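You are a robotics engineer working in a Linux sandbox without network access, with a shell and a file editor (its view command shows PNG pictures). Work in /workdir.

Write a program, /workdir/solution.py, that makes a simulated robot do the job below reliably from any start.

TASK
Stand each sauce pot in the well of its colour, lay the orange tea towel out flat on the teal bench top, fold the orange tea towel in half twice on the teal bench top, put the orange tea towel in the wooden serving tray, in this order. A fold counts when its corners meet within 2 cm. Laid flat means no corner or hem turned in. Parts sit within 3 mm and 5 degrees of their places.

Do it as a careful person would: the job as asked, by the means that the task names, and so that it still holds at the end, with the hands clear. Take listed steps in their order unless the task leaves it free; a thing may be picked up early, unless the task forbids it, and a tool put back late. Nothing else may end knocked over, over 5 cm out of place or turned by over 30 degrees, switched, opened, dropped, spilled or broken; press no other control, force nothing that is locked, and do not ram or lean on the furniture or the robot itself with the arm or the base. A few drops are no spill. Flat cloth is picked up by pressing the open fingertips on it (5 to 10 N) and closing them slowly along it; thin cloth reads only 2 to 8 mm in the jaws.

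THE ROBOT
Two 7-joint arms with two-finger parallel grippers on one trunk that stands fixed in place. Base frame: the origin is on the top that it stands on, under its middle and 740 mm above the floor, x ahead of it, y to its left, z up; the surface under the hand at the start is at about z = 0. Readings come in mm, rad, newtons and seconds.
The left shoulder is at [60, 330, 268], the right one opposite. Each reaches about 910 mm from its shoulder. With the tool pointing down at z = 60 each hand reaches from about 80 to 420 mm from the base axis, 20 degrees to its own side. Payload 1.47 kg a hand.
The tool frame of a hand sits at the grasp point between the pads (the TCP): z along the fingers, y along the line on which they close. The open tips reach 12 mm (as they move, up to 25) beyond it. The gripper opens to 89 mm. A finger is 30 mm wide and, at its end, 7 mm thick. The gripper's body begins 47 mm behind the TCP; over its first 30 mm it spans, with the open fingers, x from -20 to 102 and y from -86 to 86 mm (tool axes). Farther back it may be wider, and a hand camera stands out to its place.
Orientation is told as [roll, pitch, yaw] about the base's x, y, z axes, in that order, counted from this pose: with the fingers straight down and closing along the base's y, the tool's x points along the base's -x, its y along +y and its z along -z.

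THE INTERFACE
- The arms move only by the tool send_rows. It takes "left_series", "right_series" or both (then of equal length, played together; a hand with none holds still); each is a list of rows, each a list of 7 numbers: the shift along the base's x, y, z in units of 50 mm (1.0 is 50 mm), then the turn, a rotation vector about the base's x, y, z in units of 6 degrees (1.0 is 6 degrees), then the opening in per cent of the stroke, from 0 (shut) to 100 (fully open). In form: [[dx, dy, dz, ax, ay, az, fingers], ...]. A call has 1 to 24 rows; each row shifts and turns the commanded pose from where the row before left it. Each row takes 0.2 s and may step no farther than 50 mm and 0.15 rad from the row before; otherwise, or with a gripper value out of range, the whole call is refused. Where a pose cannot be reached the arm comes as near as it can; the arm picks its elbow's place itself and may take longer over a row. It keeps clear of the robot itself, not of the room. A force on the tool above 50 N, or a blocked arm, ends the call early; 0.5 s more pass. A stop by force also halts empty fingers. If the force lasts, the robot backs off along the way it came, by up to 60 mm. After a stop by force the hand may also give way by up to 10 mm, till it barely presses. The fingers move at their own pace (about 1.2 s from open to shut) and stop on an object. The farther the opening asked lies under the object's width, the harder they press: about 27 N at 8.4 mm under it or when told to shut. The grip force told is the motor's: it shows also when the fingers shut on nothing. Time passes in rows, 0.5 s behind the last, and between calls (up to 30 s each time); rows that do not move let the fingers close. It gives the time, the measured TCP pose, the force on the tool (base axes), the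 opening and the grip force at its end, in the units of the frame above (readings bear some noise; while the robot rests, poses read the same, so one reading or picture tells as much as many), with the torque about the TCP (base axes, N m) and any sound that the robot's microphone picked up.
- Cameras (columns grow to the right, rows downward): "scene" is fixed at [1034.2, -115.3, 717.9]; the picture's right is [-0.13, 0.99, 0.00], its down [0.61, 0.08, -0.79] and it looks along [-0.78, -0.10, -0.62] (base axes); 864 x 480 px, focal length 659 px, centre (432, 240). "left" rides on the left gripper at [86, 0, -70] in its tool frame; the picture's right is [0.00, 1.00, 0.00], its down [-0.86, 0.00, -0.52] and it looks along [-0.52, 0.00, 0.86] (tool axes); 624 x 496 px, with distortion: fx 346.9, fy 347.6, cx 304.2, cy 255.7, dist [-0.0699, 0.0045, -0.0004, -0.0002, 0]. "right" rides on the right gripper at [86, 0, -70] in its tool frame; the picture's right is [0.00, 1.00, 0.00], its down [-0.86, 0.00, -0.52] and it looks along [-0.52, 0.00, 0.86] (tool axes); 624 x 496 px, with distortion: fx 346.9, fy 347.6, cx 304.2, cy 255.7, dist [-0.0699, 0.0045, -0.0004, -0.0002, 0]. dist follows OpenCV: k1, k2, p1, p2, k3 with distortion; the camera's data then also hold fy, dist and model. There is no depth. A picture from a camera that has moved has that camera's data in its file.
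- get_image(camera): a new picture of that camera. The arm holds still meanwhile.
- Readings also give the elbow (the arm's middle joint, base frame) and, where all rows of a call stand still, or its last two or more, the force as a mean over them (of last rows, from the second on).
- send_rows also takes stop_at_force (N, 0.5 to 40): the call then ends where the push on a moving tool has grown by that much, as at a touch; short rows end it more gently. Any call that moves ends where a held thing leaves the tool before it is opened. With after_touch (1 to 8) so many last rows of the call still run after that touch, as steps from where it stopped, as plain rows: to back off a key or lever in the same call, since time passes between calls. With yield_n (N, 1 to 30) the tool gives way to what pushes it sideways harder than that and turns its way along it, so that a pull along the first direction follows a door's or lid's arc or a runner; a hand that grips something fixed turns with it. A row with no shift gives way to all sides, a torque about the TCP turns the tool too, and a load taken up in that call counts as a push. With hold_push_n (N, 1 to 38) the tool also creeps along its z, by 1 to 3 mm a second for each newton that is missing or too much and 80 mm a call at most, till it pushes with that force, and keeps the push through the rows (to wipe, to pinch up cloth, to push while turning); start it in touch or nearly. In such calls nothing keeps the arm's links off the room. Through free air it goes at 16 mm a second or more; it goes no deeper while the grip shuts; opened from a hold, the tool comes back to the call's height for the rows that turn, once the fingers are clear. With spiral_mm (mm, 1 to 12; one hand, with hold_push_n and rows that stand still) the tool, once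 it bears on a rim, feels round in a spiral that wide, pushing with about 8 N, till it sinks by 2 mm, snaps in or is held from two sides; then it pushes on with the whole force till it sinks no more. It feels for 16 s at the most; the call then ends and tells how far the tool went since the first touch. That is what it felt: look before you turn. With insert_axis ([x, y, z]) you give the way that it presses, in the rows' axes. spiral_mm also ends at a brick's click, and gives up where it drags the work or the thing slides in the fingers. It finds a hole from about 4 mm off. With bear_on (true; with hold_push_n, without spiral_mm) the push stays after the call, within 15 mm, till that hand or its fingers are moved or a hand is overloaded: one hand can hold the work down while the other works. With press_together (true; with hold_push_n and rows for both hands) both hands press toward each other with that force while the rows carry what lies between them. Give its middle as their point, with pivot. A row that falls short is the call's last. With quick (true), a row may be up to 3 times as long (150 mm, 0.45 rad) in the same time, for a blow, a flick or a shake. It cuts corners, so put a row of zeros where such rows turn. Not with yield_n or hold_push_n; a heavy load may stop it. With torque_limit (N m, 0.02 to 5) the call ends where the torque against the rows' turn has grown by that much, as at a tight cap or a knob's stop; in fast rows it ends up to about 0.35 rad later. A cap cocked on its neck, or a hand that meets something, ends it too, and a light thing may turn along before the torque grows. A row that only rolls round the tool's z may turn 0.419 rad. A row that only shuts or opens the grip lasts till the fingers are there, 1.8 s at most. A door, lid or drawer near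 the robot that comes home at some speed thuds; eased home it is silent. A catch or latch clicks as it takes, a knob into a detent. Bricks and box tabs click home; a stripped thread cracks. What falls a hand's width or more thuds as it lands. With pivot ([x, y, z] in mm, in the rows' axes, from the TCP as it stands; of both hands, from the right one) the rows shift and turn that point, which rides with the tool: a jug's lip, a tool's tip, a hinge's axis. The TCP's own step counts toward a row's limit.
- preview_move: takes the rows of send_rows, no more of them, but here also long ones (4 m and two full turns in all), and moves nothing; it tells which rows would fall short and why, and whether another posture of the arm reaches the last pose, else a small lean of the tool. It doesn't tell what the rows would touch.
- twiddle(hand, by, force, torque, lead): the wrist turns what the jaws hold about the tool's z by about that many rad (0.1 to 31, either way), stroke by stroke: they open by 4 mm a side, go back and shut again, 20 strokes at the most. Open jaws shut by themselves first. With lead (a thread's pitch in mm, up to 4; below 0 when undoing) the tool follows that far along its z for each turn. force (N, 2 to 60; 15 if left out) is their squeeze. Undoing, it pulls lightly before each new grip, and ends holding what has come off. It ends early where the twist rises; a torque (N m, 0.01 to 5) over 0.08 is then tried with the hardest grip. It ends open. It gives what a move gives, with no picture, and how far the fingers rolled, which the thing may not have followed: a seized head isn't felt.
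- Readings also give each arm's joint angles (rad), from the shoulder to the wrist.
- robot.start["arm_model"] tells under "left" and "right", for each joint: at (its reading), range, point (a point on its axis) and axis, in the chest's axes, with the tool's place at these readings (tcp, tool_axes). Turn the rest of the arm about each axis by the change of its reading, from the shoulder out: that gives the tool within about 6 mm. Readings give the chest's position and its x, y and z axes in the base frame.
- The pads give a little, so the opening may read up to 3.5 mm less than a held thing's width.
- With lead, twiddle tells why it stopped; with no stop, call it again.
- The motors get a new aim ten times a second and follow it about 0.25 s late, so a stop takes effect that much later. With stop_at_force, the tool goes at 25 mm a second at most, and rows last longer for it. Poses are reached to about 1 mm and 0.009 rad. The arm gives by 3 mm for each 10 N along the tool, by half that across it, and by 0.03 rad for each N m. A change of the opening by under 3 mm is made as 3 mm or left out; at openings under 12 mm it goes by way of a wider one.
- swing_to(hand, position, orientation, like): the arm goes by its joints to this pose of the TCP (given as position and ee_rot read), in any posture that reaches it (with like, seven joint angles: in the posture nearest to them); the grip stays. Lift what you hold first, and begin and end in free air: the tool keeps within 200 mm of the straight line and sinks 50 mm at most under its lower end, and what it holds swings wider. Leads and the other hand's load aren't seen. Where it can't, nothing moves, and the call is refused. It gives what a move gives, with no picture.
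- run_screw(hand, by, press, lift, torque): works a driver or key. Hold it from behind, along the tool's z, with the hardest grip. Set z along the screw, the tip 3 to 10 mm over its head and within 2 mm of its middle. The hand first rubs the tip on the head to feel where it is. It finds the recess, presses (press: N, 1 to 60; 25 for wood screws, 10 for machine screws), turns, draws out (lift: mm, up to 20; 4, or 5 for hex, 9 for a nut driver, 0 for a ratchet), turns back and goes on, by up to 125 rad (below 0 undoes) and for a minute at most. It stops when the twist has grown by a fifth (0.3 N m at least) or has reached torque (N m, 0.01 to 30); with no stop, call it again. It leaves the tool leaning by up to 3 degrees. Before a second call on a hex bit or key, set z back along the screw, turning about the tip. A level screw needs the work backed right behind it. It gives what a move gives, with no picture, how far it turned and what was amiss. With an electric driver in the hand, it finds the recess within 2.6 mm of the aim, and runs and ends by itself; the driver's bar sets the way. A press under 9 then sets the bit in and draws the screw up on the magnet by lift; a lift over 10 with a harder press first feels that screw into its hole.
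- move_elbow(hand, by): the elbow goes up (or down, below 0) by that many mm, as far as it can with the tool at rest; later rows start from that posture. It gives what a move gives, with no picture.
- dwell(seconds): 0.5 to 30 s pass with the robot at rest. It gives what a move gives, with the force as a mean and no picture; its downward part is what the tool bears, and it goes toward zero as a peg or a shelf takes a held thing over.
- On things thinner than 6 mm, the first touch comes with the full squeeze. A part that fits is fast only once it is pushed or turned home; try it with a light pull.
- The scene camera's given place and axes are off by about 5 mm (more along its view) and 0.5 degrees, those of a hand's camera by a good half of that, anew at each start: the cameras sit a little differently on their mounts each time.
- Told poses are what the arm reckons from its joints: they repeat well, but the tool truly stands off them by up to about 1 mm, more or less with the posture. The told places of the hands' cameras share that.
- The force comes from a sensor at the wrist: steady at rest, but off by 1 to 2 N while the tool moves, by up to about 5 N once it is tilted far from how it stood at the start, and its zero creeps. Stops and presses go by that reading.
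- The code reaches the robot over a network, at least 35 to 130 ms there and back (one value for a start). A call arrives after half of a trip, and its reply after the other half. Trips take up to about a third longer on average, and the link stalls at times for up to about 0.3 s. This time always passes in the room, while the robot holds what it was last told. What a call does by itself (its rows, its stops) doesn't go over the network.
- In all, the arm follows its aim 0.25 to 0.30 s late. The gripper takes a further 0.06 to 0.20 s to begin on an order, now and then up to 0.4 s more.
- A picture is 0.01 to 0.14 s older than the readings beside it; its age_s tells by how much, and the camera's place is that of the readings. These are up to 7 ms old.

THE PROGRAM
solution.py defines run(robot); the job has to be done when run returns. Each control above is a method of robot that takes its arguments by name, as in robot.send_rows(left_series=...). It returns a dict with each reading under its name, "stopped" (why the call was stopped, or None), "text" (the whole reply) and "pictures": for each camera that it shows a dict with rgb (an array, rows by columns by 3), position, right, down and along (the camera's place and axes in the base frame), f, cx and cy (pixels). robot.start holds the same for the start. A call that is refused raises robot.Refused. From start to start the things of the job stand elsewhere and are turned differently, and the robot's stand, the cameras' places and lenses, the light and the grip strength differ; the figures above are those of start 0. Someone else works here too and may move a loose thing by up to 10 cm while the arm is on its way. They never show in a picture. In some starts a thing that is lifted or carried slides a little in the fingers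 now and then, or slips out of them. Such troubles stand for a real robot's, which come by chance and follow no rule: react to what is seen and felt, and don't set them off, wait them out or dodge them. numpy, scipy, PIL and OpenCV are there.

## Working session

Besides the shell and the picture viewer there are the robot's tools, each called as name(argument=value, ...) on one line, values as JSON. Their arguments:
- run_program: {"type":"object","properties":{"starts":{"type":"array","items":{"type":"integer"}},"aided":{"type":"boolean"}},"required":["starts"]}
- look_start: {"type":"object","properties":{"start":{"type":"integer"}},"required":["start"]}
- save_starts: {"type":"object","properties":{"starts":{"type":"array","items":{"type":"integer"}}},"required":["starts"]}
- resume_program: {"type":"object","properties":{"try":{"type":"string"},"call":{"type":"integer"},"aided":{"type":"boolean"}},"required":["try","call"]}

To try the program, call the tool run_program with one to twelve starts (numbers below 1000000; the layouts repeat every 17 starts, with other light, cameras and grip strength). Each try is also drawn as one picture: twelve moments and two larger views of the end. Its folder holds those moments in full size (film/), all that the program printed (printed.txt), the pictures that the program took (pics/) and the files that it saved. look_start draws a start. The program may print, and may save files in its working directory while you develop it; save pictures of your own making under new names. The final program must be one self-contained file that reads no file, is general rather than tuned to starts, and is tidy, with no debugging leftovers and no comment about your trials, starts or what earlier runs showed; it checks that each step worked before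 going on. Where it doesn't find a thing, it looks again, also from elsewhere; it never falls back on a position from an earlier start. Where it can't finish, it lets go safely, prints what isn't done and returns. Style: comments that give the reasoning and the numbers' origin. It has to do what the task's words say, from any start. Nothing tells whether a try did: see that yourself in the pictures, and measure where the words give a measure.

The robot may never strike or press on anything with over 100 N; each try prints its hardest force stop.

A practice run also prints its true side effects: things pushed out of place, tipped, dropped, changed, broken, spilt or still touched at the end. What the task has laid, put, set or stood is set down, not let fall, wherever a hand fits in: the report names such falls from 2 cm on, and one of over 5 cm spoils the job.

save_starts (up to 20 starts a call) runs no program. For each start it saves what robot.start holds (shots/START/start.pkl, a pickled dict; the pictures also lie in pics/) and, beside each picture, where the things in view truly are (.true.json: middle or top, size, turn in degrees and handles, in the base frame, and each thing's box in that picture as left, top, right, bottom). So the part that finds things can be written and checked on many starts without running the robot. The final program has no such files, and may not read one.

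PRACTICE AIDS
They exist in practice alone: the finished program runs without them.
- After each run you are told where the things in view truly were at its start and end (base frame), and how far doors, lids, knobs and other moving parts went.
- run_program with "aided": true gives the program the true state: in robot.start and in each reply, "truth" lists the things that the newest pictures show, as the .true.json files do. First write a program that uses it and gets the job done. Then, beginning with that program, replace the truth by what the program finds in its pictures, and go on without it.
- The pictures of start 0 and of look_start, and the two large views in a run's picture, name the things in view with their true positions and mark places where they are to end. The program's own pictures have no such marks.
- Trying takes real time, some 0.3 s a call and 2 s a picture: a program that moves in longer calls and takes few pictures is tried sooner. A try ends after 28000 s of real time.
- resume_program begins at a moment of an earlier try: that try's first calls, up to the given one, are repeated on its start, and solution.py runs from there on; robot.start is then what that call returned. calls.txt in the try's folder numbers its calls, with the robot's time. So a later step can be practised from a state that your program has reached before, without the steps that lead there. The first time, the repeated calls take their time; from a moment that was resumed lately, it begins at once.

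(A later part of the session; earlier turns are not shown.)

```bash
cd /workdir; cat dev/p2_room.py dev/p1t_see.py
```

```text
# ------------------------------------------------- keeping clear of the room

# The fence stands about 205 mm behind the origin. Poses are chosen so that an upright
# elbow stays before the first x; no move is made that takes it past the second.
REAR_PLANNED, REAR_NEVER = -135.0, -180.0


def tip_length(gap):
    """How far the fingertips reach beyond the TCP. The fingers swing on 55 mm links:
    12 mm when open and at most 25, as the interface says."""
    return np.sqrt(55.0 ** 2 - (35.5 - (STROKE - gap) / 2) ** 2) - 30.0


def elbow_rear(x, sideways):
    """The rearmost x of the elbow's housing, which reaches 60 mm round the joint and
    120 mm along its axis; `sideways` is that axis' x."""
    return x - 60.0 - 60.0 * np.abs(sideways)


def hand_points(gap):
    """Points on the outside of the hand, in its tool frame."""
    tip, half = tip_length(gap), gap / 2
    blocks = [((-15, 0, 15), (half, half + 8), (tip, tip - 20)),       # pads
              ((-15, 15), (half + 20,), (tip - 42,)),                  # finger roots
              ((-20, 20), (half + 42,), (-47, -77)),                   # knuckles
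              ((70, 86, 102), (0, 20), (-47, -90)),                    # camera
              ((-38, 38), (0, 55), (-80, -150)),                       # body
              ((-70,), (20,), (-85, -130)),                            # box on its back
              ((-45, 45), (25,), (-200, -260)), ((0,), (50,), (-200, -260))]   # wrist
    points = np.array([p for block in blocks for p in itertools.product(*block)], float)
    return np.r_[points, points * [1, -1, 1]]


class Room(Arms):
    """The arms together with what is known of the bench and the things on it."""

    def __init__(self, robot):
        super().__init__(robot)
        self.bench, self.tray, self.heap = None, None, []
        self.pots = {}                                        # colour: (place, height of its foot)
        self.load = dict.fromkeys(HANDS, np.zeros((0, 3)))    # a held pot, in the tool frame

    def posts(self, without=()):
        """Upright cylinders to keep off, as rows of x, y, radius, bottom, top."""
        posts = [(0, 0, 52, 0, 60), (20, 0, 40, 55, 112), (-70, 0, 40, 55, 112),
                 (-15, 0, 28, 0, 900)]                        # the mast between the arms
        for x, y, _ in self.shoulder.values():
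            posts += [(x, y, 64, 0, 14), (x, y, 48, 0, 200), (x, y, 78, 190, 330)]
        posts += [(*place, POT_RADIUS, 0, foot + POT_HEIGHT)
                  for colour, (place, foot) in self.pots.items() if colour not in without]
        return np.array(posts + ([] if "towel" in without else self.heap), float)

    def room_at(self, points, without=()):
        """The least distance from the points to the posts and the tray."""
        posts, z = self.posts(without), points[:, 2:]
        aside = np.linalg.norm(points[:, None, :2] - posts[:, :2], axis=2) - posts[:, 2]
        room = np.max([aside, z - posts[:, 4], posts[:, 3] - z], axis=0).min()
        for shape, top in ((self.tray.footprint, RIM_Z), (self.tray.box, WALL_Z)) if self.tray else ():
            room = min(room, np.maximum(-depth_in(shape, points), z[:, 0] - top).min())
        return float(room)

    def clearance(self, pose, gap, without=()):
        return self.room_at(pose.p + hand_points(gap) @ pose.axes.T, without)

    def wrist(self, hand, pose):
        """The wrist joint as seen from the shoulder. It lies 247 mm behind the TCP and
        76 mm to the side, in the upright plane of the arm (arm_model)."""
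        along = pose.axes[:, 2]
        flange = pose.p - 247.0 * along - self.shoulder[hand]
        return flange + 76.0 * unit(np.cross(np.cross(UP, flange), along))

    def stretch(self, hand, pose):
        return float(np.linalg.norm(self.wrist(hand, pose)))

    def rear(self, hand, pose):
        """How far back the elbow reaches when it stands over the line from shoulder to
        wrist; the upper arm is 298 mm long and the forearm 351 mm (arm_model)."""
        wrist = self.wrist(hand, pose)
        span, level = np.linalg.norm(wrist), np.linalg.norm(wrist[:2])
        opened = np.arccos(np.clip((298.0 ** 2 + span ** 2 - 351.0 ** 2) / (2 * 298.0 * span), -1, 1))
        out = 298.0 * np.cos(np.arctan2(wrist[2], level) + opened)
        return elbow_rear(self.shoulder[hand][0] + out * wrist[0] / level, wrist[1] / level)

    def in_reach(self, hand, pose):
        """The arm spans 134 to 648 mm. Folded up, or with its wrist over its own foot, it
        pushes its elbow back toward the fence. The robot keeps a wrist 180 mm from the
        other arm's shoulder."""
        wrist = self.wrist(hand, pose)
        return (160 < np.linalg.norm(wrist) < 628 and wrist[:2] @ direction(self.bearing(hand, pose.p)) > 60
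                and abs(self.twist(hand, pose)) < 155 and self.rear(hand, pose) > REAR_PLANNED
                and dist((pose.p - 200 * pose.axes[:, 2])[:2], self.shoulder[other(hand)][:2]) > 190)

    def route(self, hand, start, goal, z=0.0, near=190.0):
        """Way points on an arc round the hand's own shoulder, at the height z or more:
        a straight line might pass too near the arm's foot."""
        ends = [np.array([dist(p.p[:2], self.shoulder[hand][:2]), self.bearing(hand, p.p),
                          self.twist(hand, p), max(p.p[2], z), *p.lean]) for p in (start, goal)]
        legs = max(1 if near < 200 else 2, int(np.ceil(abs(ends[1][1] - ends[0][1]) / 28.0)))
        way = []
        for k in range(legs + 1):
            radius, bearing, twist, height, *lean = ends[0] + (ends[1] - ends[0]) * k / legs
            radius = max(radius, near) if 0 < k < legs else radius
            place = self.shoulder[hand][:2] + radius * direction(bearing)
            way.append(Pose(at(place, height), bearing + 180 + twist, lean))
        return way[0 if start.p[2] < z - 3 else 1:] + ([goal] if goal.p[2] < z else [])

    def along(self, hand, start, way):
        """Poses every 30 mm or 15 degrees along the way points."""
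        poses = []
        for a, b in zip([start] + way, way):
            a, b = self.unwound(hand, a), self.unwound(hand, b)
            count = int(max(dist(a.p, b.p) / 30, abs(a.yaw - b.yaw) / 15)) + 2
            poses += [a.toward(b, s) for s in np.linspace(0, 1, count)[1:]]
        return poses

    def clear_route(self, hand, start, goal, gap, load, without=()):
        """The lowest route on which the hand, and the tool-frame points of its `load`,
        keep 12 mm off everything, or as much as they have at its ends; else None."""
        points = np.r_[hand_points(gap), load]

        def room(pose):
            return self.room_at(pose.p + points @ pose.axes.T, without)

        need = min(12.0, room(start) - 1, room(goal) - 1)
        back = min(REAR_PLANNED, self.rear(hand, start), self.rear(hand, goal)) - 12
        for z, near in itertools.product((0.0, 115.0, 150.0, 190.0, 260.0), (190.0, 280.0, 380.0)):
            way = self.route(hand, start, goal, z, near)
            if all(room(p) > need and self.rear(hand, p) > back for p in self.along(hand, start, way)):
                return way
        return None

    def foresee(self, hand, joints, poses):
        """For the arm following the poses from these joints: how far back its elbow
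        reaches at each, and a cost that is under 1.5 where the elbow stays upright, off
        the fence and every joint off its stop."""
        chain = self.chain[hand]
        track = chain.follow(joints, poses)
        points, axes = (np.array(part) for part in zip(*(chain.state(q)[:2] for q in track)))
        rear = elbow_rear(points[:, 3, 0], axes[:, 3, 0])
        elbow, wrist = (points[:, k, :2] - points[0, 0, :2] for k in (3, 5))
        aside = (elbow * left_of(wrist)).sum(axis=1) / np.linalg.norm(wrist, axis=1)
        spare = np.minimum(track - chain.range[:, 0], chain.range[:, 1] - track).min(axis=1)
        cost = ((np.maximum(REAR_PLANNED - rear, 0) / 15) ** 2 + (aside / 100) ** 2
                + (track[:, 2] / 1.2) ** 2 + (np.maximum(0.15 - spare, 0) / 0.06) ** 2)
        return rear, float(cost.max())

    def prepare(self, hand, way):
        """Where the hand is in free air, swivels the elbow to the posture from which the
        arm follows the way best. Returns the cost that is left."""
        here = self.pose(hand)
        poses = self.along(hand, here, way)
        body = here.p + np.r_[hand_points(self.gap[hand]), self.load[hand]] @ here.axes.T
        room = min(self.room_at(body), body[:, 2].min(), 50.0)
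        for _ in range(3):
            cost = self.foresee(hand, self.joints(hand), poses)[1]
            if cost < 1.5 or room < 20:
                break
            options = [(self.foresee(hand, q, poses)[1], q) for q in self.chain[hand].swivels(self.joints(hand), room / 2)]
            least, like = min(options, key=lambda o: o[0], default=(cost, None))
            if least > cost - 0.6 or not self.swing(hand, here, like):
                break
            LOG("   swivel", hand, cost, least, self.off(hand, here))
            cost = least
        return cost

    def move(self, paths, step=48.0, **options):
        for hand, path in paths.items():
            poses = self.along(hand, self.pose(hand), [path] if isinstance(path, Pose) else list(path))
            rear = self.foresee(hand, self.joints(hand), poses)[0]
            if rear.min() < min(REAR_NEVER, rear[0] - 3):
                LOG("   FENCE", hand, rear[0], rear.min(), poses[0].p, poses[-1].p)
                return "the elbow would meet the fence"
        return super().move(paths, step, **options)

    def travel(self, hand, goal, step=48.0, without=()):
        """Takes the hand to the goal if there is a way; tells whether it got there. A way
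        that no one posture serves is taken leg by leg."""
        if self.off(hand, goal) < 2:
            return True
        way = self.clear_route(hand, self.pose(hand), goal, self.gap[hand], self.load[hand], without)
        if way is None:
            return False
        legs = [way] if self.prepare(hand, way) < 2.5 else [[pose] for pose in way]
        for leg in legs:
            if len(legs) > 1:
                self.prepare(hand, leg)
            if not self.reaches({hand: leg}) or self.move({hand: leg}, step):
                return False
        return self.off(hand, goal) < 8

    def rest_pose(self, hand):
        """High up on the hand's own side, out of the other hand's way and view."""
        bearing = 48.0 * np.sign(self.shoulder[hand][1])
        return Pose(at(self.shoulder[hand][:2] + 400 * direction(bearing), 380), bearing + 180)

    def park(self, hand):
        goal = self.rest_pose(hand)
        if self.off(hand, goal) > 15 and not self.travel(hand, goal):
            here = self.pose(hand)
            self.move({hand: here.moved(-80 * here.axes[:, 2])})
            self.swing(hand, goal)

    def viewpoint(self, hand, target, distance, twist, lean=0.0):
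        """A pose whose camera has the target at that distance, 18 degrees off the
        fingers' direction: in the upper part of the picture, clear of the fingers."""
        pose = Pose(np.zeros(3), self.bearing(hand, target) + 180 + twist, (lean, 0))
        sight = np.array([86.0, 0, -70]) + distance * np.array([-0.31, 0, 0.95])
        return pose.to(target - pose.axes @ sight)

    def look_at(self, hand, target, distance, twists=(0, 50, -50, 100, -100)):
        """A picture of the target from the first viewpoint that the hand can take."""
        for lean, twist in itertools.product((0, 20, -20, -40), twists):
            pose = self.viewpoint(hand, target, distance, twist, lean)
            if (self.in_reach(hand, pose) and self.clearance(pose, self.gap[hand]) > 10
                    and self.travel(hand, pose)):
                return self.look(hand)
        return None

    def nearer_hand(self, place):
        return min(HANDS, key=lambda h: dist(place[:2], self.shoulder[h][:2]))


def other(hand):
    return HANDS[1 - HANDS.index(hand)]


# --------------------------------------------------------- finding the towel

LONG, SHORT = 398.0, 268.0   # the towel's sides, measured in pictures of it lying flat

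# The sides point away from the corner; the cloth lies anticlockwise from the first.
Corner = namedtuple("Corner", "place sides angle crooked")
Tip = namedtuple("Tip", "place spot plain")


def disc(radius):
    return cv2.getStructuringElement(cv2.MORPH_ELLIPSE, (2 * radius + 1,) * 2)


def find_heap(views, bench, tray):
    """The crumpled towel as two posts to keep off, a wide low and a narrow high one."""
    grid = Grid(bench.min(axis=0), bench.max(axis=0), 4.0)
    orange = (grid.share(views, "orange", 25.0) > 0.3) & (depth_in(tray.footprint, grid.xy) < -10)
    points = outline(ndimage.binary_opening(ndimage.binary_closing(orange, iterations=3), iterations=2))
    if len(points) < 40:
        return []
    middle, radius = cv2.minEnclosingCircle(grid.place(points[:, ::-1]).astype(np.float32))
    return [(*middle, 0.9 * radius, 0, 40), (*middle, 0.5 * radius, 0, 90)]


class Outline:
    """The towel's outline on a level plane, from one picture: a point every 2 mm,
    anticlockwise. `free` tells where bare bench shows just outside it, so that it is
    the cloth's edge there and not the edge of something that hides the cloth."""

    def __init__(self, view, bench, tray, z=2.0):
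        self.view = view
        grid = Grid(bench.min(axis=0), bench.max(axis=0), 1.5)
        allowed = depth_in(bench, grid.xy) > 0
        if tray is not None:
            # Wood is close to the towel's colour, so all that the tray hides is left out.
            foot, eye = tray.footprint, view.origin
            tops = eye[:2] + (foot - eye[:2]) * eye[2] / (eye[2] - WALL_Z)
            allowed &= depth_in(cv2.convexHull(np.r_[foot, tops].astype(np.float32))[:, 0], grid.xy) < -6
        orange, cloth = (((view.sample(view.mask[m], at(grid.xy, z)) > 0.5) & allowed).astype(np.uint8)
                         for m in ("orange", "cloth"))
        # The pale stripes count only beside orange: the arms have nearly their colour.
        orange = cv2.morphologyEx(orange, cv2.MORPH_OPEN, np.ones((2, 2), np.uint8)) & orange
        mask = cv2.morphologyEx(orange, cv2.MORPH_CLOSE, disc(6)) | cloth & cv2.dilate(orange, disc(7))
        mask = cv2.morphologyEx(mask, cv2.MORPH_CLOSE, disc(2))
        border = outline(cv2.morphologyEx(mask, cv2.MORPH_OPEN, disc(2)))
        self.found = len(border) > 60
        if not self.found:
            return
        self.cells = grid.xy[cv2.fillPoly(np.zeros_like(mask), [border], 1) > 0]
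        self.area = len(self.cells) * grid.cell ** 2
        self.middle = self.cells.mean(axis=0)
        points = ndimage.gaussian_filter1d(grid.place(border[:, ::-1]), 1.0, axis=0, mode="wrap")
        if cv2.contourArea(points.astype(np.float32), oriented=True) < 0:
            points = points[::-1]
        run = np.cumsum(np.linalg.norm(points - np.roll(points, 1, axis=0), axis=1))
        even = np.arange(0.0, run[-1], 2.0)
        points = np.stack([np.interp(even, run, c, period=run[-1]) for c in points.T], axis=1)
        along = np.roll(points, -2, axis=0) - np.roll(points, 2, axis=0)
        outward = -left_of(along) / np.maximum(np.linalg.norm(along, axis=1, keepdims=True), 1e-6)
        self.points = points + grid.cell / 2 * outward   # the border ran through the cells' middles
        teal = view.sample(view.mask["teal"], at(self.points + 6 * outward, z))
        self.free = ndimage.uniform_filter1d(teal, 7, mode="wrap") > 0.35

    @cached_property
    def corners(self):
        """Where the outline turns outward by 35 degrees or more within 30 mm either way."""
        points, count = self.points, len(self.points)
        ahead, behind = (np.roll(points, k, axis=0) - points for k in (-15, 15))
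        angles = np.degrees(np.arctan2(*behind.T[::-1]) - np.arctan2(*ahead.T[::-1])) % 360
        sharpest = ndimage.minimum_filter1d(angles, 25, mode="wrap")
        corners = []
        for i in np.nonzero((angles == sharpest) & (angles < 145))[0]:
            if self.free[(i + np.arange(-18, 19)) % count].mean() < 0.85:
                continue
            lines, crooked = [], 0.0
            for sign in (1, -1):
                part = points[(i + sign * np.arange(3, 26)) % count]
                side = np.linalg.svd(part - part.mean(axis=0))[2][0]
                lines.append((part.mean(axis=0), side * np.sign(side @ (part[-1] - part[0]))))
                crooked += float(np.std(part @ left_of(side)))
            (p, a), (q, b) = lines
            meet = p + a * np.linalg.lstsq(np.c_[a, -b], q - p, rcond=None)[0][0]
            corners.append(Corner(meet if dist(meet, points[i]) < 12 else points[i], (a, b),
                                  (heading(b) - heading(a)) % 360, crooked))
        return corners

    @cached_property
    def box(self):
        """The tightest rectangle round it: middle, direction of the long side, size."""
        middle, size, yaw = cv2.minAreaRect(self.points.astype(np.float32))
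        return np.array(middle), yaw + 90 * (size[0] < size[1]), np.array(sorted(size, reverse=True))

    @cached_property
    def gaps(self):
        """How far the cloth stays from each corner of that rectangle."""
        return np.linalg.norm(rectangle(*self.box)[:, None] - self.points, axis=2).min(axis=1)

    def tip(self, way, near=None):
        """The end that lies farthest along `way`, of those within 60 mm of `near` if that
        is given: its place, the middle of the cloth 28 mm in from it, and whether it is
        in plain view."""
        astray = 0 if near is None else np.linalg.norm(self.points - near, axis=1) > 60
        i = (self.points @ way - 1e4 * astray).argmax()
        ring = self.cells[np.abs(np.linalg.norm(self.cells - self.points[i], axis=1) - 28) < 6]
        plain = self.free[(i + np.arange(-10, 11)) % len(self.free)].mean() > 0.6
        return Tip(self.points[i], ring.mean(axis=0) if len(ring) else self.middle, plain)
```

```bash
cd /workdir; cat dev/p3_pots.py
```

```text
# --------------------------------------------------------------- the survey

SURE = 0.8   # pots score 0.85 or more, other patches 0.72 or less


class Survey(Room):
    """Finds the bench and the things on it, and how the hands' cameras are mounted."""

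    def __init__(self, robot):
        super().__init__(robot)
        self.well_colours = None

    @property
    def wells(self):
        return dict(zip(self.well_colours, self.tray.wells))

    def stands(self, colour):
        return colour in self.pots and dist(self.pots[colour][0], self.wells[colour]) < 5

    def set_tray(self, tray):
        """The pots that stand in their wells go where the tray goes."""
        standing = [c for c in COLOURS if self.well_colours and self.stands(c)]
        self.tray = tray
        self.pots.update({c: (self.wells[c], FLOOR_Z) for c in standing})

    def overviews(self, back=False):
        """Pictures of the whole bench from 500 mm up, each hand sweeping its half;
        with `back`, from other places, which show what lies behind the arms' feet."""
        stations = ([(400, 50, 175, 14), (400, 330, 180, 14), (410, 400, 180, -12), (330, 570, 195, 14)] if not back else
                    [(260, 70, 150, 0), (470, 200, 180, -10), (140, 640, 235, 0)])
        views = []
        self.gap = dict.fromkeys(HANDS, STROKE)
        for pair in zip(stations, stations[::-1]):
            goals = {h: Pose((x, side * y, 430), side * yaw, (lean, 0))
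                     for h, side, (x, y, yaw, lean) in zip(HANDS, (1, -1), pair)}
            ways = {h: self.route(h, self.pose(h), goals[h]) for h in HANDS}
            for hand in HANDS:
                self.prepare(hand, ways[hand])
            self.move(ways)
            views += [self.look(h) for h in HANDS]
        return views

    def survey(self):
        """Looks for everything afresh; where something is missing, from other places too."""
        if self.bench is None:
            # The arms may start with the wrist near its stop, so they first swing to a
            # plain posture, the one farther out first so that the other finds room.
            for hand in sorted(HANDS, key=lambda h: -self.pose(h).p[1] * self.shoulder[h][1]):
                self.swing(hand, Pose((400, self.shoulder[hand][1], 430), 180, (14, 0)))
        else:
            for hand in sorted(HANDS, key=lambda h: self.pose(h).p[1] * self.shoulder[h][1]):
                self.park(hand)
        views, tray = [], None
        for back in (False, True):
            views += self.overviews(back)
            bench = find_bench(views) if self.bench is None else self.bench
            tray = None if bench is None else find_tray(views, bench)
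            if tray is None:
                continue
            # This search is good to 8 mm; a closer measure within that still holds.
            if self.tray is None or np.abs(tray.footprint - self.tray.footprint).max() > 12:
                self.set_tray(tray)
            self.bench = bench
            self.heap = find_heap(views, bench, self.tray)
            self.note_pots(views)
            if self.heap and len(self.pots) == len(COLOURS):
                break
        LOG("survey", self.now["time"], self.bench, tray and (tray.middle, tray.yaw), self.heap, list(self.pots.items()))
        if tray is None:
            raise GiveUp("the tray was not found")

    def bench_places(self, step):
        places = Grid(self.bench.min(axis=0), self.bench.max(axis=0), step).xy.reshape(-1, 2)
        return places[depth_in(self.bench, places) > 0]

    def note_pots(self, views):
        places = self.bench_places(4.0)
        in_tray = depth_in(self.tray.footprint, places) > 0
        for colour in COLOURS:
            if self.well_colours and self.stands(colour):
                continue
            self.pots.pop(colour, None)
            for region, foot in ((places[~in_tray], 0.0), (places[in_tray], FLOOR_Z)):
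                found = [f for f in (find_pot(v, colour, region, foot) for v in views) if f[0] > SURE]
                if found and colour not in self.pots:
                    best = max(found, key=lambda f: f[0])[1]
                    self.pots[colour] = np.median([p for _, p in found if dist(p, best) < 20], axis=0), foot

    def sightings(self, hand, target, find):
        """What `find` makes of up to three close pictures, the hand turned three ways."""
        self.park(other(hand))
        self.gap[hand] = STROKE
        sides = [(-80, -55, -110), (0, 25, -25), (80, 55, 110)]
        if self.twist(hand, self.pose(hand)) > 0:
            sides.reverse()
        views = (self.look_at(hand, target, 235, twists) for twists in sides)
        found = [(view, find(view)) for view in views if view is not None]
        return [(view, places) for view, places in found if places is not None]

    def calibrate_on_wells(self, hand):
        """Finds this hand's camera mount, and with it the wells to half a millimetre."""
        def rims(view):
            places, scores = find_rims(view, self.tray)
            return places if scores.min() > 0.05 else None

        seen = self.sightings(hand, at(self.tray.wells.mean(axis=0), RIM_Z), rims)
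        if len(seen) < 2:
            return False
        mount, x, misfit = fit_mount(seen, RIM_Z, lambda x: Tray(x[:2], x[2]).wells,
                                     np.r_[self.tray.middle, self.tray.yaw])
        LOG("mount wells", hand, len(seen), mount, misfit)
        if misfit > 1.5:
            return False
        self.mount[hand], self.tray = mount, Tray(x[:2], x[2])
        votes = sum(rim_votes(*sighting) for sighting in seen)
        self.well_colours = [COLOURS[k] for k in optimize.linear_sum_assignment(-votes)[1]]
        return True

    def calibrate_on_pot(self, hand, colour):
        old, foot = self.pots[colour]

        def lid(view):
            score, place = find_pot(view, colour, square(old, 20), foot)
            return place[None] if score > SURE else None

        seen = self.sightings(hand, at(old, foot + POT_HEIGHT), lid)
        if len(seen) < 2:
            return False
        mount, place, misfit = fit_mount(seen, foot + POT_HEIGHT, lambda x: x[None], old)
        LOG("mount pot", hand, len(seen), mount, misfit)
        if misfit > 1.5:
            return False
        self.mount[hand], self.pots[colour] = mount, (place, foot)
        return True

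    def calibrate(self):
        """The wells are the best marks; a hand that is too far from them uses a pot."""
        first = self.nearer_hand(self.tray.wells.mean(axis=0))
        for _ in range(3):
            if self.calibrate_on_wells(first):
                break
            self.survey()
        else:
            raise GiveUp("the wells were not found")
        hand = other(first)
        foot = self.shoulder[hand][:2]
        if dist(self.tray.wells.mean(axis=0), foot) > 620 or not self.calibrate_on_wells(hand):
            handy = sorted(self.pots, key=lambda c: abs(dist(self.pots[c][0], foot) - 380))
            any(self.calibrate_on_pot(hand, colour) for colour in handy[:2])


# ------------------------------------------------------------------ the pots

POT_GAP, RELEASE_GAP = 56.0, 45.0   # 10 mm a side to take a pot, 5 mm to let it go
GRASP_Z = 46.0                      # the pads' middle over the pot's foot: above the tray's wall


def pot_pose(place, foot, yaw, lean):
    """The hand round a pot; the pads' middle lies 10 mm beyond the TCP. The hand leans
    only about the line on which it closes, so the pads stay upright."""
    pose = Pose(np.zeros(3), yaw, (lean, 0))
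    return pose.to(at(place, foot + GRASP_Z) - 10 * pose.axes[:, 2])


def pot_points(lean):
    """The foot of a held pot, in the tool frame."""
    pose = pot_pose(np.zeros(2), 0.0, 0.0, lean)
    return (at(POT_RADIUS * direction(np.arange(0.0, 360.0, 45.0)), 0.0) - pose.p) @ pose.axes


class PotJob(Survey):
    """Stands the pots in their wells."""

    def __init__(self, robot):
        super().__init__(robot)
        self.failed = set()   # (colour, hand, lean) with which the arm did not get through

    def holds(self, hand, colour, place, foot, lean, gap):
        """The best ways, with their costs, to have the hand round the pot at this place."""
        options = []
        # The robot lets a hand near the other arm's foot or behind the mast only in some postures.
        cramped = (max(0.0, 200 - dist(place, self.shoulder[other(hand)][:2]))
                   + max(0.0, 130 - place[0]) * (place[1] * self.shoulder[hand][1] < 0)) / 12
        for twist in np.arange(-150.0, 151.0, 10.0):
            pose = pot_pose(place, foot, self.bearing(hand, place) + 180 + twist, lean)
            above = self.approach(pose)
            if self.in_reach(hand, pose) and self.in_reach(hand, above):
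                room = min(self.clearance(p, gap, (colour, "towel")) for p in (pose, pose.toward(above, 0.5), above))
                if room > 3:
                    options.append((abs(twist) / 60 + 25 / min(room, 25) + cramped, pose))
        return sorted(options, key=lambda o: o[0])[:8:3]

    @staticmethod
    def approach(pose):
        return pose.moved(-75 * pose.axes[:, 2])

    def plan(self, colour, place, foot):
        """Finds a hand and its poses to take the pot from where it stands to the place."""
        plans = []
        for hand, lean in itertools.product(HANDS, (0, 15, -15, 30, -30, 42, -42)):
            takes = self.holds(hand, colour, *self.pots[colour], lean, POT_GAP)
            sets = self.holds(hand, colour, place, foot, lean, RELEASE_GAP) if takes else []
            cost = abs(lean) / 8 + 10 * ((colour, hand, lean) in self.failed)
            plans += [(cost + a + b + max(self.stretch(hand, p) for p in (take, put)) / 300, hand, take, put)
                      for a, take in takes for b, put in sets]
        for _, hand, take, put in sorted(plans, key=lambda p: p[0])[:40]:
            if (self.clear_route(hand, self.pose(hand), self.approach(take), POT_GAP, self.load[hand])
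                    and self.clear_route(hand, take.moved(25 * UP), put.moved(30 * UP), 35,
                                         pot_points(take.lean[0]), (colour,))):
                return hand, take, put
        return None

    def relay_plan(self, colour):
        """Where no one grip serves both ends, the pot first goes to a free spot from which
        the hand nearer the well can take it with any lean."""
        start, well = self.pots[colour][0], self.wells[colour]
        foot = self.shoulder[self.nearer_hand(well)][:2]
        spots = [p for p in self.bench_places(30.0)
                 if 270 < dist(p, foot) < 540 and dist(p, start) > 60 and p[0] > 170
                 and depth_in(self.bench, p) > 70 and self.room_at(at(p, 10)[None], (colour,)) > 55]
        for spot in sorted(spots, key=lambda p: dist(p, start) + 0.5 * dist(p, well))[:40:8]:
            plan = self.plan(colour, spot, 0.0)
            if plan:
                return plan
        raise GiveUp("no way was found to reach the %s pot" % colour)

    def has_pot(self, hand):
        return 29 < self.opening(hand) < 38

    def take_pot(self, colour, hand, take):
        """Looks once more from just above, since the pot may have been moved, and grips it.
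        Returns the pose in which it was gripped, or None."""
        self.park(other(hand))
        self.gap[hand] = POT_GAP
        if not self.travel(hand, self.approach(take)):
            self.failed.add((colour, hand, take.lean[0]))
            self.park(hand)
            return None
        old, foot = self.pots.pop(colour)
        view = self.look(hand)
        # Before an arm's white foot, only the sides of the white pot stand out.
        for span, enough in ((130, SURE), (8, 0.25)):
            score, place = find_pot(view, colour, square(old, span), foot)
            LOG("take", colour, hand, score, place, old, TRUE(self, colour))
            if score > enough:
                break
        else:
            self.failed.add((colour, hand, take.lean[0]))
            return None
        if dist(place, old) > 15:
            self.pots[colour] = place, foot
            return None
        take = pot_pose(place, foot, take.yaw, take.lean[0])
        way = [take.moved(-45 * take.axes[:, 2]), take]
        self.prepare(hand, way + [take.moved(75 * UP)])
        if self.reaches({hand: way}) and not self.move({hand: way}, 25.0):
            self.settle(hand, take)
            self.grip({hand: 0.0})
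            if self.has_pot(hand):
                self.load[hand] = pot_points(take.lean[0])
                self.move({hand: take.moved(25 * UP)}, 25.0)
                return take
        self.failed.add((colour, hand, take.lean[0]))
        self.let_go(hand, POT_GAP)
        return None

    def let_go(self, hand, gap=RELEASE_GAP):
        self.grip({hand: gap})
        self.load[hand] = np.zeros((0, 3))
        self.move({hand: self.approach(self.pose(hand))}, 30.0)

    def carry(self, hand, goal):
        return self.travel(hand, goal, 35.0) and self.has_pot(hand)

    def lower(self, hand, goal):
        """Lowers the held pot till it bears; tells how far above the goal the hand is then.
        Brushing a well's wall stays under 10 N."""
        self.move({hand: goal.moved(-1.5 * UP)}, 5.0, stop_at_force=10.0)
        LOG("lowered", self.pose(hand).p - goal.p, self.force(hand), bool(self.now["stopped"]))
        return self.pose(hand).p[2] - goal.p[2]

    def set_down(self, colour, hand, put):
        """Stands the held pot on the bench or on the tray's floor, and lets it go."""
        if self.carry(hand, put.moved(20 * UP)):
            self.lower(hand, put)
            pads = put.p + 10 * put.axes[:, 2]
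            self.pots[colour] = pads[:2], round(pads[2] - GRASP_Z)
        elif self.has_pot(hand):
            return False
        self.let_go(hand)
        return True

    def sight_well(self, colour, hand, put):
        """Holds the pot so that the camera sees the well just past it, 12 degrees off the
        fingers' direction. Returns the well's place and how far the pot has slid, or None."""
        well = self.wells[colour]
        hovers = []
        for turn, depth, aside in itertools.product((0, 45, -45, 90, -90), (190.0, 225.0, 260.0), (0.21, 0.1)):
            hover = Pose(put.p, put.yaw + turn, put.lean)
            hover = hover.to(at(well, RIM_Z) - hover.axes @ (86 - aside * depth, 0, depth - 70))
            if hover.p[2] > 138 and self.in_reach(hand, hover):
                hovers.append(hover)
        for hover in hovers[:10:3]:
            if self.carry(hand, hover):
                break
            if not self.has_pot(hand):
                return None
        else:
            LOG("no hover")
            return (well, 0.0) if self.carry(hand, put.moved(70 * UP)) else None
        view, pose = self.look(hand), self.pose(hand)
        rim, score = climb(lambda p: rim_score(view, p), well, 9.0)
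        pads = pose.p + 10 * pose.axes[:, 2]
        drop = pot_drop(view, pads[:2], pads[2] - GRASP_Z)
        LOG("rim", colour, rim - well, score, rim_votes(view, rim[None])[0], "drop", drop, pads - (0, 0, 16), TRUE(self, colour))
        if score < 0.05 or COLOURS[rim_votes(view, rim[None]).argmax()] != colour:
            return None
        self.set_tray(Tray(self.tray.middle + rim - well, self.tray.yaw))
        return rim, drop

    def insert(self, colour, hand, put):
        """Takes the held pot into its well; tells whether it stands there."""
        for _ in range(3):
            sighted = self.sight_well(colour, hand, put)
            if sighted is None:
                return False
            well, drop = sighted
            goal = pot_pose(well, FLOOR_Z, put.yaw, put.lean[0])
            over = goal.moved((24 + drop) * UP)
            way = [goal.moved((70 + drop) * UP), over]
            self.prepare(hand, way + [goal, self.approach(goal)])
            if not self.reaches({hand: way + [goal]}) or self.move({hand: way}, 25.0):
                return False
            self.settle(hand, over)
            # The well is 18 mm deep, so a pot that bears within 8 mm of the floor is in it.
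            # One that has slid down in the fingers bears sooner: there the wall is felt for.
            seated = self.lower(hand, goal) <= 8
            if not seated and self.has_pot(hand):
                self.send({hand: [[0.0] * 7] * 4}, hold_push_n=8.0, spiral_mm=5.0, insert_axis=[0, 0, -1])
                high = self.pose(hand).p[2] - goal.p[2]
                seated = high <= 8 or high - drop <= 8 and "two sides" in self.now["text"]
                LOG("spiral", high, self.now["text"][:200])
            if seated and self.has_pot(hand):
                self.let_go(hand)
                self.pots[colour] = well, FLOOR_Z
                return True
            self.move({hand: self.pose(hand).moved(70 * UP)}, 25.0)
        return False

    def move_pot(self, colour):
        """One step toward the well: into it, or else to a spot from where that is possible."""
        plan = self.plan(colour, self.wells[colour], FLOOR_Z)
        hand, take, put = plan or self.relay_plan(colour)
        LOG("plan" if plan else "relay", colour, hand, take.p, take.yaw, take.lean[0], put.p, put.yaw, self.now["time"])
        origin = self.take_pot(colour, hand, take)
        if origin is None or (self.insert if plan else self.set_down)(colour, hand, put):
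            return
        # The way was blocked, the tray has moved or the pot has slipped out.
        self.failed.add((colour, hand, take.lean[0]))
        if not self.has_pot(hand):
            self.let_go(hand)
        elif not self.set_down(colour, hand, origin):
            raise GiveUp("the arm is held up with the %s pot" % colour)
        self.survey()

    def check_pots(self):
        """Looks at the wells and forgets every pot that is not seen in its own."""
        hand = self.nearer_hand(self.tray.wells.mean(axis=0))
        self.park(other(hand))
        self.gap[hand] = STROKE
        view = self.look_at(hand, at(self.tray.wells.mean(axis=0), FLOOR_Z + POT_HEIGHT), 260)
        for colour, well in self.wells.items() if view else ():
            score, place = find_pot(view, colour, square(well, 12), FLOOR_Z)
            LOG("check", colour, score, place is not None and place - well)
            if score < 0.5 or dist(place, well) > 7:
                del self.pots[colour]
        return all(map(self.stands, COLOURS))

    def stand_pots(self):
        self.calibrate()
        for _ in range(24):   # eight moves at the most if all goes well
            todo = [c for c in COLOURS if not self.stands(c)]
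            if not todo and self.check_pots():
                return
            if len(self.pots) < len(COLOURS):
                self.survey()
            todo = [c for c in self.pots if not self.stands(c)]
            if todo:
                # A well near an arm's foot needs a leaning hand, so it is filled
                # while its neighbours are empty.
                self.move_pot(min(todo, key=lambda c: min(dist(self.wells[c], s[:2]) for s in self.shoulder.values())))
            elif len(self.pots) < len(COLOURS):
                break
        raise GiveUp("not in their wells: " + ", ".join(c for c in COLOURS if not self.stands(c)))
```

```bash
cd /workdir; cat dev/p1_see.py dev/dbg.py dev/xl.py dev/e4.py dev/b.sh dev/rs.py
```

```text
# ------------------------------------------------- finding the rigid things

# Sizes in mm, measured in the hand cameras' pictures.
POT_RADIUS, POT_HEIGHT = 17.3, 60.0
COLOURS = ("red", "white", "green", "yellow")
RIM_RADIUS, RIM_Z, WELL_PITCH = 21.0, 24.0, 48.0   # middle of the 4 mm wide rim
FLOOR_Z, WALL_Z = 6.0, 32.0                        # the tray's floor and wall top
BOX = np.array([194.0, 240.0])                     # the tray without the wells' shelf
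ROW_OFFSET, SHELF_END = 156.0, 182.0               # wells and shelf, from the box's middle


class Grid:
    """Square cells on the bench; the rows run along x, the columns along y."""

    def __init__(self, low, high, cell):
        self.low, self.cell = np.array(low, float), cell
        self.xy = np.stack(np.meshgrid(*(np.arange(a, b, cell) for a, b in zip(low, high)),
                                       indexing="ij"), axis=-1)

    def index(self, xy):
        return (np.asarray(xy, float) - self.low) / self.cell

    def place(self, index):
        return self.low + np.asarray(index, float) * self.cell

    def share(self, views, material, z):
        """For each cell, the share of the views seeing it that show the material."""
        shown, seen = 0.0, 0.3
        for view in views:
            shown = shown + view.sample(view.mask[material], at(self.xy, z))
            clear = view.mask[material] | ~(view.mask["dark"] | view.mask["white"])
            seen = seen + view.sample(clear, at(self.xy, z))
        return shown / seen


def square(middle, span):
    """Places 2 mm apart, up to `span` either way from the middle."""
    return Grid(middle - span, middle + span, 2.0).xy.reshape(-1, 2)


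def outline(mask):
    """The outer contour of the mask's largest patch, as (column, row) points."""
    contours = cv2.findContours(mask.astype(np.uint8), cv2.RETR_EXTERNAL, cv2.CHAIN_APPROX_NONE)[0]
    return max(contours, key=cv2.contourArea)[:, 0] if contours else np.zeros((0, 2), np.int32)


def depth_in(polygon, points):
    """How far the points lie inside a convex, anticlockwise polygon; below 0 outside."""
    edges = np.roll(polygon, -1, axis=0) - polygon
    inward = left_of(edges / np.linalg.norm(edges, axis=1, keepdims=True))
    return (np.asarray(points)[..., :2] @ inward.T - (polygon * inward).sum(axis=1)).min(axis=-1)


def rectangle(middle, yaw, size):
    signs = np.array([[-1, -1], [1, -1], [1, 1], [-1, 1]]) / 2
    return middle + signs * size @ direction([yaw, yaw + 90])


def find_bench(views):
    """The outline, anticlockwise, of as much of the bench top as the views show."""
    grid = Grid((-400, -1100), (800, 1100), 4.0)
    teal = ndimage.binary_closing(grid.share(views, "teal", 0.0) > 0.45, iterations=2)
    points = outline(ndimage.binary_opening(teal, iterations=3))
    if len(points) < 200:
        return None
    hull = cv2.convexHull(grid.place(points[:, ::-1]).astype(np.float32))
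    return cv2.approxPolyDP(hull, 4.0, True)[:, 0].astype(float)


class Tray:
    """The middle of the tray's box and the direction from there to the row of wells."""

    def __init__(self, middle, yaw):
        self.middle, self.yaw = np.array(middle, float), float(yaw)

    @cached_property
    def wells(self):
        along = WELL_PITCH * (np.arange(4)[:, None] - 1.5) * direction(self.yaw - 90)
        return self.middle + ROW_OFFSET * direction(self.yaw) + along

    @cached_property
    def box(self):
        return rectangle(self.middle, self.yaw, BOX[::-1])

    @cached_property
    def footprint(self):
        middle = self.middle + (SHELF_END - BOX[1] / 2) / 2 * direction(self.yaw)
        return rectangle(middle, self.yaw, np.array([SHELF_END + BOX[1] / 2, BOX[0]]))

    def pattern(self, xy):
        """Weights for the points: wood on the box but not around it, colour on the wells."""
        local = (xy - self.middle) @ direction([self.yaw, self.yaw + 90]).T
        beyond = (np.abs(local) - BOX[::-1] / 2 + 2).max(axis=-1)
        wells = np.linalg.norm(xy[..., None, :] - self.wells, axis=-1).min(axis=-1) < RIM_RADIUS + 2
        inside = (beyond < 0) & (beyond > -22)
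        around = (beyond > 0) & (beyond < 22) & (local[..., 0] < BOX[1] / 2)
        return inside / inside.sum() - around / around.sum(), wells / wells.sum()


def find_tray(views, bench):
    """Matches the tray's pattern over the whole bench, first coarsely in its turn."""
    grid = Grid(bench.min(axis=0), bench.max(axis=0), 3.0)
    wood = grid.share(views, "wood", WALL_Z / 2)
    tint = sum(grid.share(views, colour, RIM_Z) for colour in ("red", "green", "yellow"))
    patch = Grid((-210, -210), (211, 211), grid.cell).xy

    def match(yaw):
        weights = Tray((0, 0), yaw).pattern(patch)
        score = sum(signal.correlate(image, w, "same", "fft") for image, w in zip((wood, tint), weights))
        return score.max(), yaw, np.unravel_index(score.argmax(), score.shape)

    coarse = max(map(match, np.arange(0.0, 360.0, 8.0)))[1]
    score, yaw, index = max(map(match, coarse + np.arange(-5.0, 5.5, 1.0)))
    return Tray(grid.place(index), yaw) if score > 0.55 else None


def rim_score(view, places):
    """A well's rim is a ring that is brighter than what lies just in and outside it."""
    bright = view.colour.max(axis=2)
    ring = direction(np.arange(0.0, 360.0, 7.5))
    inner, rim, outer = (view.sample(bright, at(places[:, None] + (RIM_RADIUS + d) * ring, RIM_Z))
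                         for d in (-3.5, 0.0, 3.5))
    return np.minimum(rim - inner, rim - outer).clip(-0.03, 0.1).mean(axis=1)


def find_rims(view, tray):
    """The four rims' middles and scores (0.1 for a whole rim) near the tray's place.
    The row is fitted as a whole first, so that no rim is taken for its neighbour."""
    def row(yaw):
        spread = Tray((0, 0), yaw).wells - Tray((0, 0), yaw).wells.mean(axis=0)
        place, score = climb(lambda p: sum(rim_score(view, p + s) for s in spread),
                             tray.wells.mean(axis=0), 12.0)
        return score, place + spread

    guess = max((row(tray.yaw + d) for d in (-3, -1.5, 0, 1.5, 3)), key=lambda r: r[0])[1]
    places, scores = zip(*(climb(lambda p: rim_score(view, p), g, 2.4) for g in guess))
    return np.array(places), np.array(scores)


def tray_from_rims(rims):
    yaw = heading((np.arange(4) - 1.5) @ rims) + 90
    return Tray(rims.mean(axis=0) - ROW_OFFSET * direction(yaw), yaw)


def rim_votes(view, rims):
    """For each rim, the share of it that shows each of the colours."""
    points = at(rims[:, None] + RIM_RADIUS * direction(np.arange(0.0, 360.0, 10.0)), RIM_Z)
    return np.array([view.sample(view.mask[c], points).mean(axis=1) for c in COLOURS]).T


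def fit_mount(sightings, z, shape, guess):
    """How far a hand camera sits off its told place, from (view, places) of the same
    marks at height z, seen with the hand turned several ways. `shape` gives the marks'
    places from a few unknowns, which are returned too, as is the misfit in mm. The
    stated errors, 3 mm and 0.3 degrees, are the prior; a mark is found to 0.3 mm."""
    pixels = [(view.picture, view.project(at(places, z))) for view, places in sightings]

    def misfit(x):
        off = [(View(picture, x[:6]).on_level(u, z) - shape(x[6:])) / 0.3 for picture, u in pixels]
        return np.r_[np.ravel(off), x[:3] / 3.0, x[3:6] / 0.3]

    fit = optimize.least_squares(misfit, np.r_[np.zeros(6), guess], loss="soft_l1")
    return fit.x[:6], fit.x[6:], 0.3 * float(np.std(fit.fun[:-6]))


def pot_outline(view, places, foot, grow):
    """Points on the outline of upright pots as this camera sees them, `grow` mm
    outside it: first 19 round the far half of the lid, then 8 down the sides."""
    away = places - view.origin[:2]
    turn = np.r_[np.linspace(-90, 90, 19), [90] * 4, [-90] * 4]
    height = np.r_[[POT_HEIGHT] * 19, [20, 30, 40, 50] * 2]
    outward = direction(np.degrees(np.arctan2(away[:, 1:], away[:, :1])) + turn)
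    return at(places[:, None] + (POT_RADIUS + grow) * outward, foot + height)


def pot_score(view, colour, places, foot):
    """Near 1 where the lid and the sides have the colour and the surroundings have not."""
    lid = at(places[:, None] + np.r_[[[0, 0]], 11 * direction(np.arange(0.0, 360.0, 45.0))],
             foot + POT_HEIGHT)
    own, body = view.mask[colour], view.mask[colour] | view.mask["white"]   # white labels
    inside = view.sample(body, pot_outline(view, places, foot, -5.0)).mean(axis=1)
    outside = view.sample(own, pot_outline(view, places, foot, 5.0)).mean(axis=1)
    return np.minimum(view.sample(own, lid).mean(axis=1), inside) - outside


def find_pot(view, colour, region, foot=0.0):
    """The best (score, place) for an upright pot among the points of `region`."""
    lid = view.sample(view.mask[colour], at(region, foot + POT_HEIGHT))
    places = region[lid > 0.5]
    if not len(places):
        return 0.0, None
    scores = pot_score(view, colour, places, foot)

    def contrast(p):
        inner, outer = (view.sample(view.colour, pot_outline(view, p, foot, g)) for g in (-0.9, 0.9))
        return np.linalg.norm(inner - outer, axis=2).clip(0, 0.35).mean(axis=1)

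    best = places[scores > scores.max() - 0.02]
    best = best[np.linalg.norm(best - places[scores.argmax()], axis=1) < 10].mean(axis=0)
    return float(scores.max()), climb(contrast, best, 4.0)[0]


def pot_drop(view, place, foot):
    """How far a held pot has slid down: where the far edge of its lid and the near
    edge of its foot both show best."""
    away = direction(heading(place - view.origin[:2]) + np.linspace(-50, 50, 15))

    def edges(drop):
        contrast = 1.0
        for outward, z in ((away, foot + POT_HEIGHT - drop), (-away, foot - drop)):
            inner, outer = (view.sample(view.colour, at(place + (POT_RADIUS + g) * outward, z)) for g in (-1.5, 1.5))
            contrast *= np.linalg.norm(inner - outer, axis=1).clip(0, 0.25).mean()
        return contrast * (1 - abs(drop) / 60)

    return max(np.arange(-4.0, 25.0, 0.5), key=edges)

import time as _time, traceback as _tb
np.set_printoptions(precision=2, suppress=True, linewidth=200)
def _f(x):
    if isinstance(x, (float, np.floating)): return '%.3g' % x if abs(x) < 100 else '%.0f' % x
    if isinstance(x, np.ndarray):
        m = np.abs(x).max() if x.size else 0
        return str(np.round(x.astype(float), 2).tolist() if m < 5 else np.round(x.astype(float), 1).tolist() if m < 100 else np.round(x).astype(int).tolist()).replace(' ', '')
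    if isinstance(x, (tuple, list)): return '(' + ' '.join(map(_f, x)) + ')'
    if isinstance(x, dict): return '{' + ' '.join(_f(np.array(v) if isinstance(v, list) else v) for v in x.values()) + '}'
    return str(x)
def LOG(*a):
    with open('log.txt', 'a') as f: print(*map(_f, a), file=f)
def truth(a, name):
    r = [x for x in a.now.get('truth') or [] if name in x['name']]
    return r[0] if r else None
def TRUE(a, name):
    t = truth(a, {'red': 'chilli', 'white': 'garlic', 'green': 'mint', 'yellow': 'mango'}.get(name, name))
    return t and {k: v for k, v in t.items() if k in (('own_corners', 'lies_open', 'top_z') if name == 'towel' else ('centre', 'tilt'))}
def DEBUG_LOOK(a):
    if a.aided: a.look('scene'); LOG('  scene', a.calls, TRUE(a, 'towel'))
def DEBUG_LIMIT(a):
    if a.now['time'] > T_LIMIT: raise GiveUp('time')
T_LIMIT = 760
class Dbg(TowelJob):
    calls = 0
    def note(self, reply):
        self.calls += 1
        if reply.get('stopped') and 'as was asked' not in reply['stopped']: LOG('   STOP', self.calls, reply['stopped'][:110])
        for h in HANDS:
            if reply.get(h + '_elbow', [0])[0] < -100: LOG('   ELBOW', self.calls, h, np.array(reply[h + '_elbow']))
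        return super().note(reply)
    def reaches(self, paths):
        self.calls += 1
        series = self.rows(paths, step=400.0, row_turn=1.5)
        try: text = self.robot.preview_move(**{h + "_series": r for h, r in series.items()})['text']
        except self.robot.Refused as e: text = 'short REFUSED ' + str(e)
        r = 'short' not in text
        if not r: LOG('   short', self.calls, [(h, p[-1].p, p[-1].yaw, p[-1].lean) for h, p in paths.items()], text[:260].replace('\n', ' '))
        return r
    pics = 0
    def look(self, camera):
        self.pics += 1
        return super().look(camera)
    def travel(self, hand, goal, *a, **k):
        r = super().travel(hand, goal, *a, **k)
        if not r: LOG('   no travel', self.calls, hand, self.pose(hand).p, goal.p, goal.yaw, goal.lean)
        return r
    def move(self, paths, step=48.0, **o):
        r = super().move(paths, step, **o)
        for h, p in paths.items():
            g = p if isinstance(p, Pose) else p[-1]
            if not r and self.off(h, g) > 8: LOG('   OFF', self.calls, h, self.pose(h).p, g.p, g.yaw, g.lean)
        return r
def main(robot, *steps):
    j = Dbg(robot); j.aided = bool(robot.start.get('truth'))
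    try:
        for s in steps: s(j)
    except GiveUp as e: LOG('GIVEUP', e); print('GIVEUP', e)
    except Exception: LOG(_tb.format_exc()); print(_tb.format_exc()[-300:])
    j.drop_all() if hasattr(j, 'lead') else None
    for h in HANDS: j.park(h)
    LOG('done', j.now['time'], _time.process_time())
def tr(j, tag):
    seen = j.see_towel(); t = truth(j, 'towel'); C = np.array(t['own_corners'])
    LOG('RES', tag, '#%d' % j.pics, C, np.linalg.norm((C - np.roll(C, 1, 0))[:, :2], axis=1), t['lies_open'], t['top_z'], seen.box[2], seen.gaps, j.now['time'])
    return seen, C
def hem(seen, way):
    R = rectangle(*seen.box); R = R[np.argsort(-way * R[:, 0])[:2]]
    return R[np.argsort(R[:, 1])]
def rub(j, moves, push=4., n=6, gap=8.):
    """moves: hand -> (spot, shift, yaw)"""
    for h, (p, s, y) in moves.items():
        j.gap[h] = gap
        j.travel(h, j.tips_at(h, at(p, 60), y, gap))
    j.go({h: [(at(p, 5), y)] for h, (p, s, y) in moves.items()}, 20.)
    j.send({h: [[0.] * 6 + [j.percent(h)]] * 5 + [[*at(s, 0) / 50 / n, 0, 0, 0, j.percent(h)]] * n for h, (p, s, y) in moves.items()}, hold_push_n=push)
    j.lift(list(moves), 85., 40.)
def smooth(j, seen, way, run=50., push=4.):
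    a, b = hem(seen, way); e = unit(b - a); out = left_of(e) * np.sign(left_of(e)[0] * way)
    rub(j, {j.lead: (a + 24 * e - 16 * out, run * out - 6 * e, j.yaw), j.aid: (b - 24 * e - 16 * out, run * out + 6 * e, j.yaw)}, push)
def close(j, h, p, yaw, lean=0):
    j.gap[h] = STROKE
    pose = j.viewpoint(h, at(p, 2), 150, wrap(yaw - j.bearing(h, p) - 180), lean)
    j.travel(h, pose); j.look(h); LOG('close', '#%d' % j.pics)
def run(robot):
    main(robot, Dbg.survey, Dbg.stand_pots, Dbg.do_towel)
cd /workdir; cat dev/p0_core.py dev/p1_see.py dev/p1t_see.py dev/p2_room.py dev/p3_pots.py dev/p4_towel.py dev/dbg.py "$@" > solution.py; python3 -c "import ast;ast.parse(open(\"solution.py\").read())"; date
"""rs.py extra.py TRY:TIME ... : builds solution.py for resuming; prints the call numbers"""
import sys,re,json,pickle,os
S={}
for a in sys.argv[2:]:
    run,t=a.split(':'); t=float(t)
    C=[l.split() for l in open(f'/workdir/runs/{run}/calls.txt') if l[0].isdigit()]
    c=[x for x in C if float(x[1])<=t+.5][-1]
    k=int(run.split('start')[1].split('_')[0]); st={'mount':{}}
    src=run
    if not any(l.startswith('survey') for l in open(f'/workdir/runs/{run}/log.txt')): src='017_start%d'%k
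    for l in open(f'/workdir/runs/{src}/log.txt'):
        if l.startswith('mount'): st['mount'][l.split()[2]]=json.loads(re.search(r'\[.*?\]',l).group())
        if l.startswith('survey'):
            st['bench']=json.loads(re.search(r'\[\[.*?\]\]',l).group()); m=re.search(r'\]\] \((\[.*?\]) ([-0-9.]+)\)',l)
            if m: st['tray']=(json.loads(m.group(1)),float(m.group(2)))
        if l.startswith('area'): st['middle']=json.loads(re.search(r'\[.*?\]',l).group())
    st['k']=k; S[float(c[1])]=st; print(run,c)
p=pickle.load(open('/workdir/shots/0/start.pkl','rb'))
open('/tmp/extra.py','w').write('STATES=%r\nMODEL=%r\n'%(S,{k:p[k] for k in('arm_model','chest position')})+'''
def resumed(robot):
    t = robot.start['time']; st = STATES[min(STATES, key=lambda s: abs(s - t))]
    for k, v in MODEL.items(): robot.start.setdefault(k, v)
    j = Dbg(robot); j.aided = True; j.k = st['k']
    j.bench = np.array(st['bench'], float); j.tray = Tray(*st['tray'])
    for h, m in st['mount'].items(): j.mount[h] = np.array(m)
    j.gap = {h: 0.0 if j.opening(h) < 14 else j.opening(h) for h in HANDS}
    if 'middle' in st:
        j.well_colours = list(COLOURS); j.pots = {c: (w, FLOOR_Z) for c, w in j.wells.items()}
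        j.heap = [(*st['middle'], 0, 0, 0)]; j.choose_sides()
    return j
def guarded(robot, f):
    j = resumed(robot)
    try: f(j)
    except GiveUp as e: LOG('GIVEUP', e); print('GIVEUP', e)
    except Exception: LOG(_tb.format_exc()); print(_tb.format_exc()[-300:])
'''+open(sys.argv[1]).read())
os.system('sh /workdir/dev/b.sh /tmp/extra.py')
```

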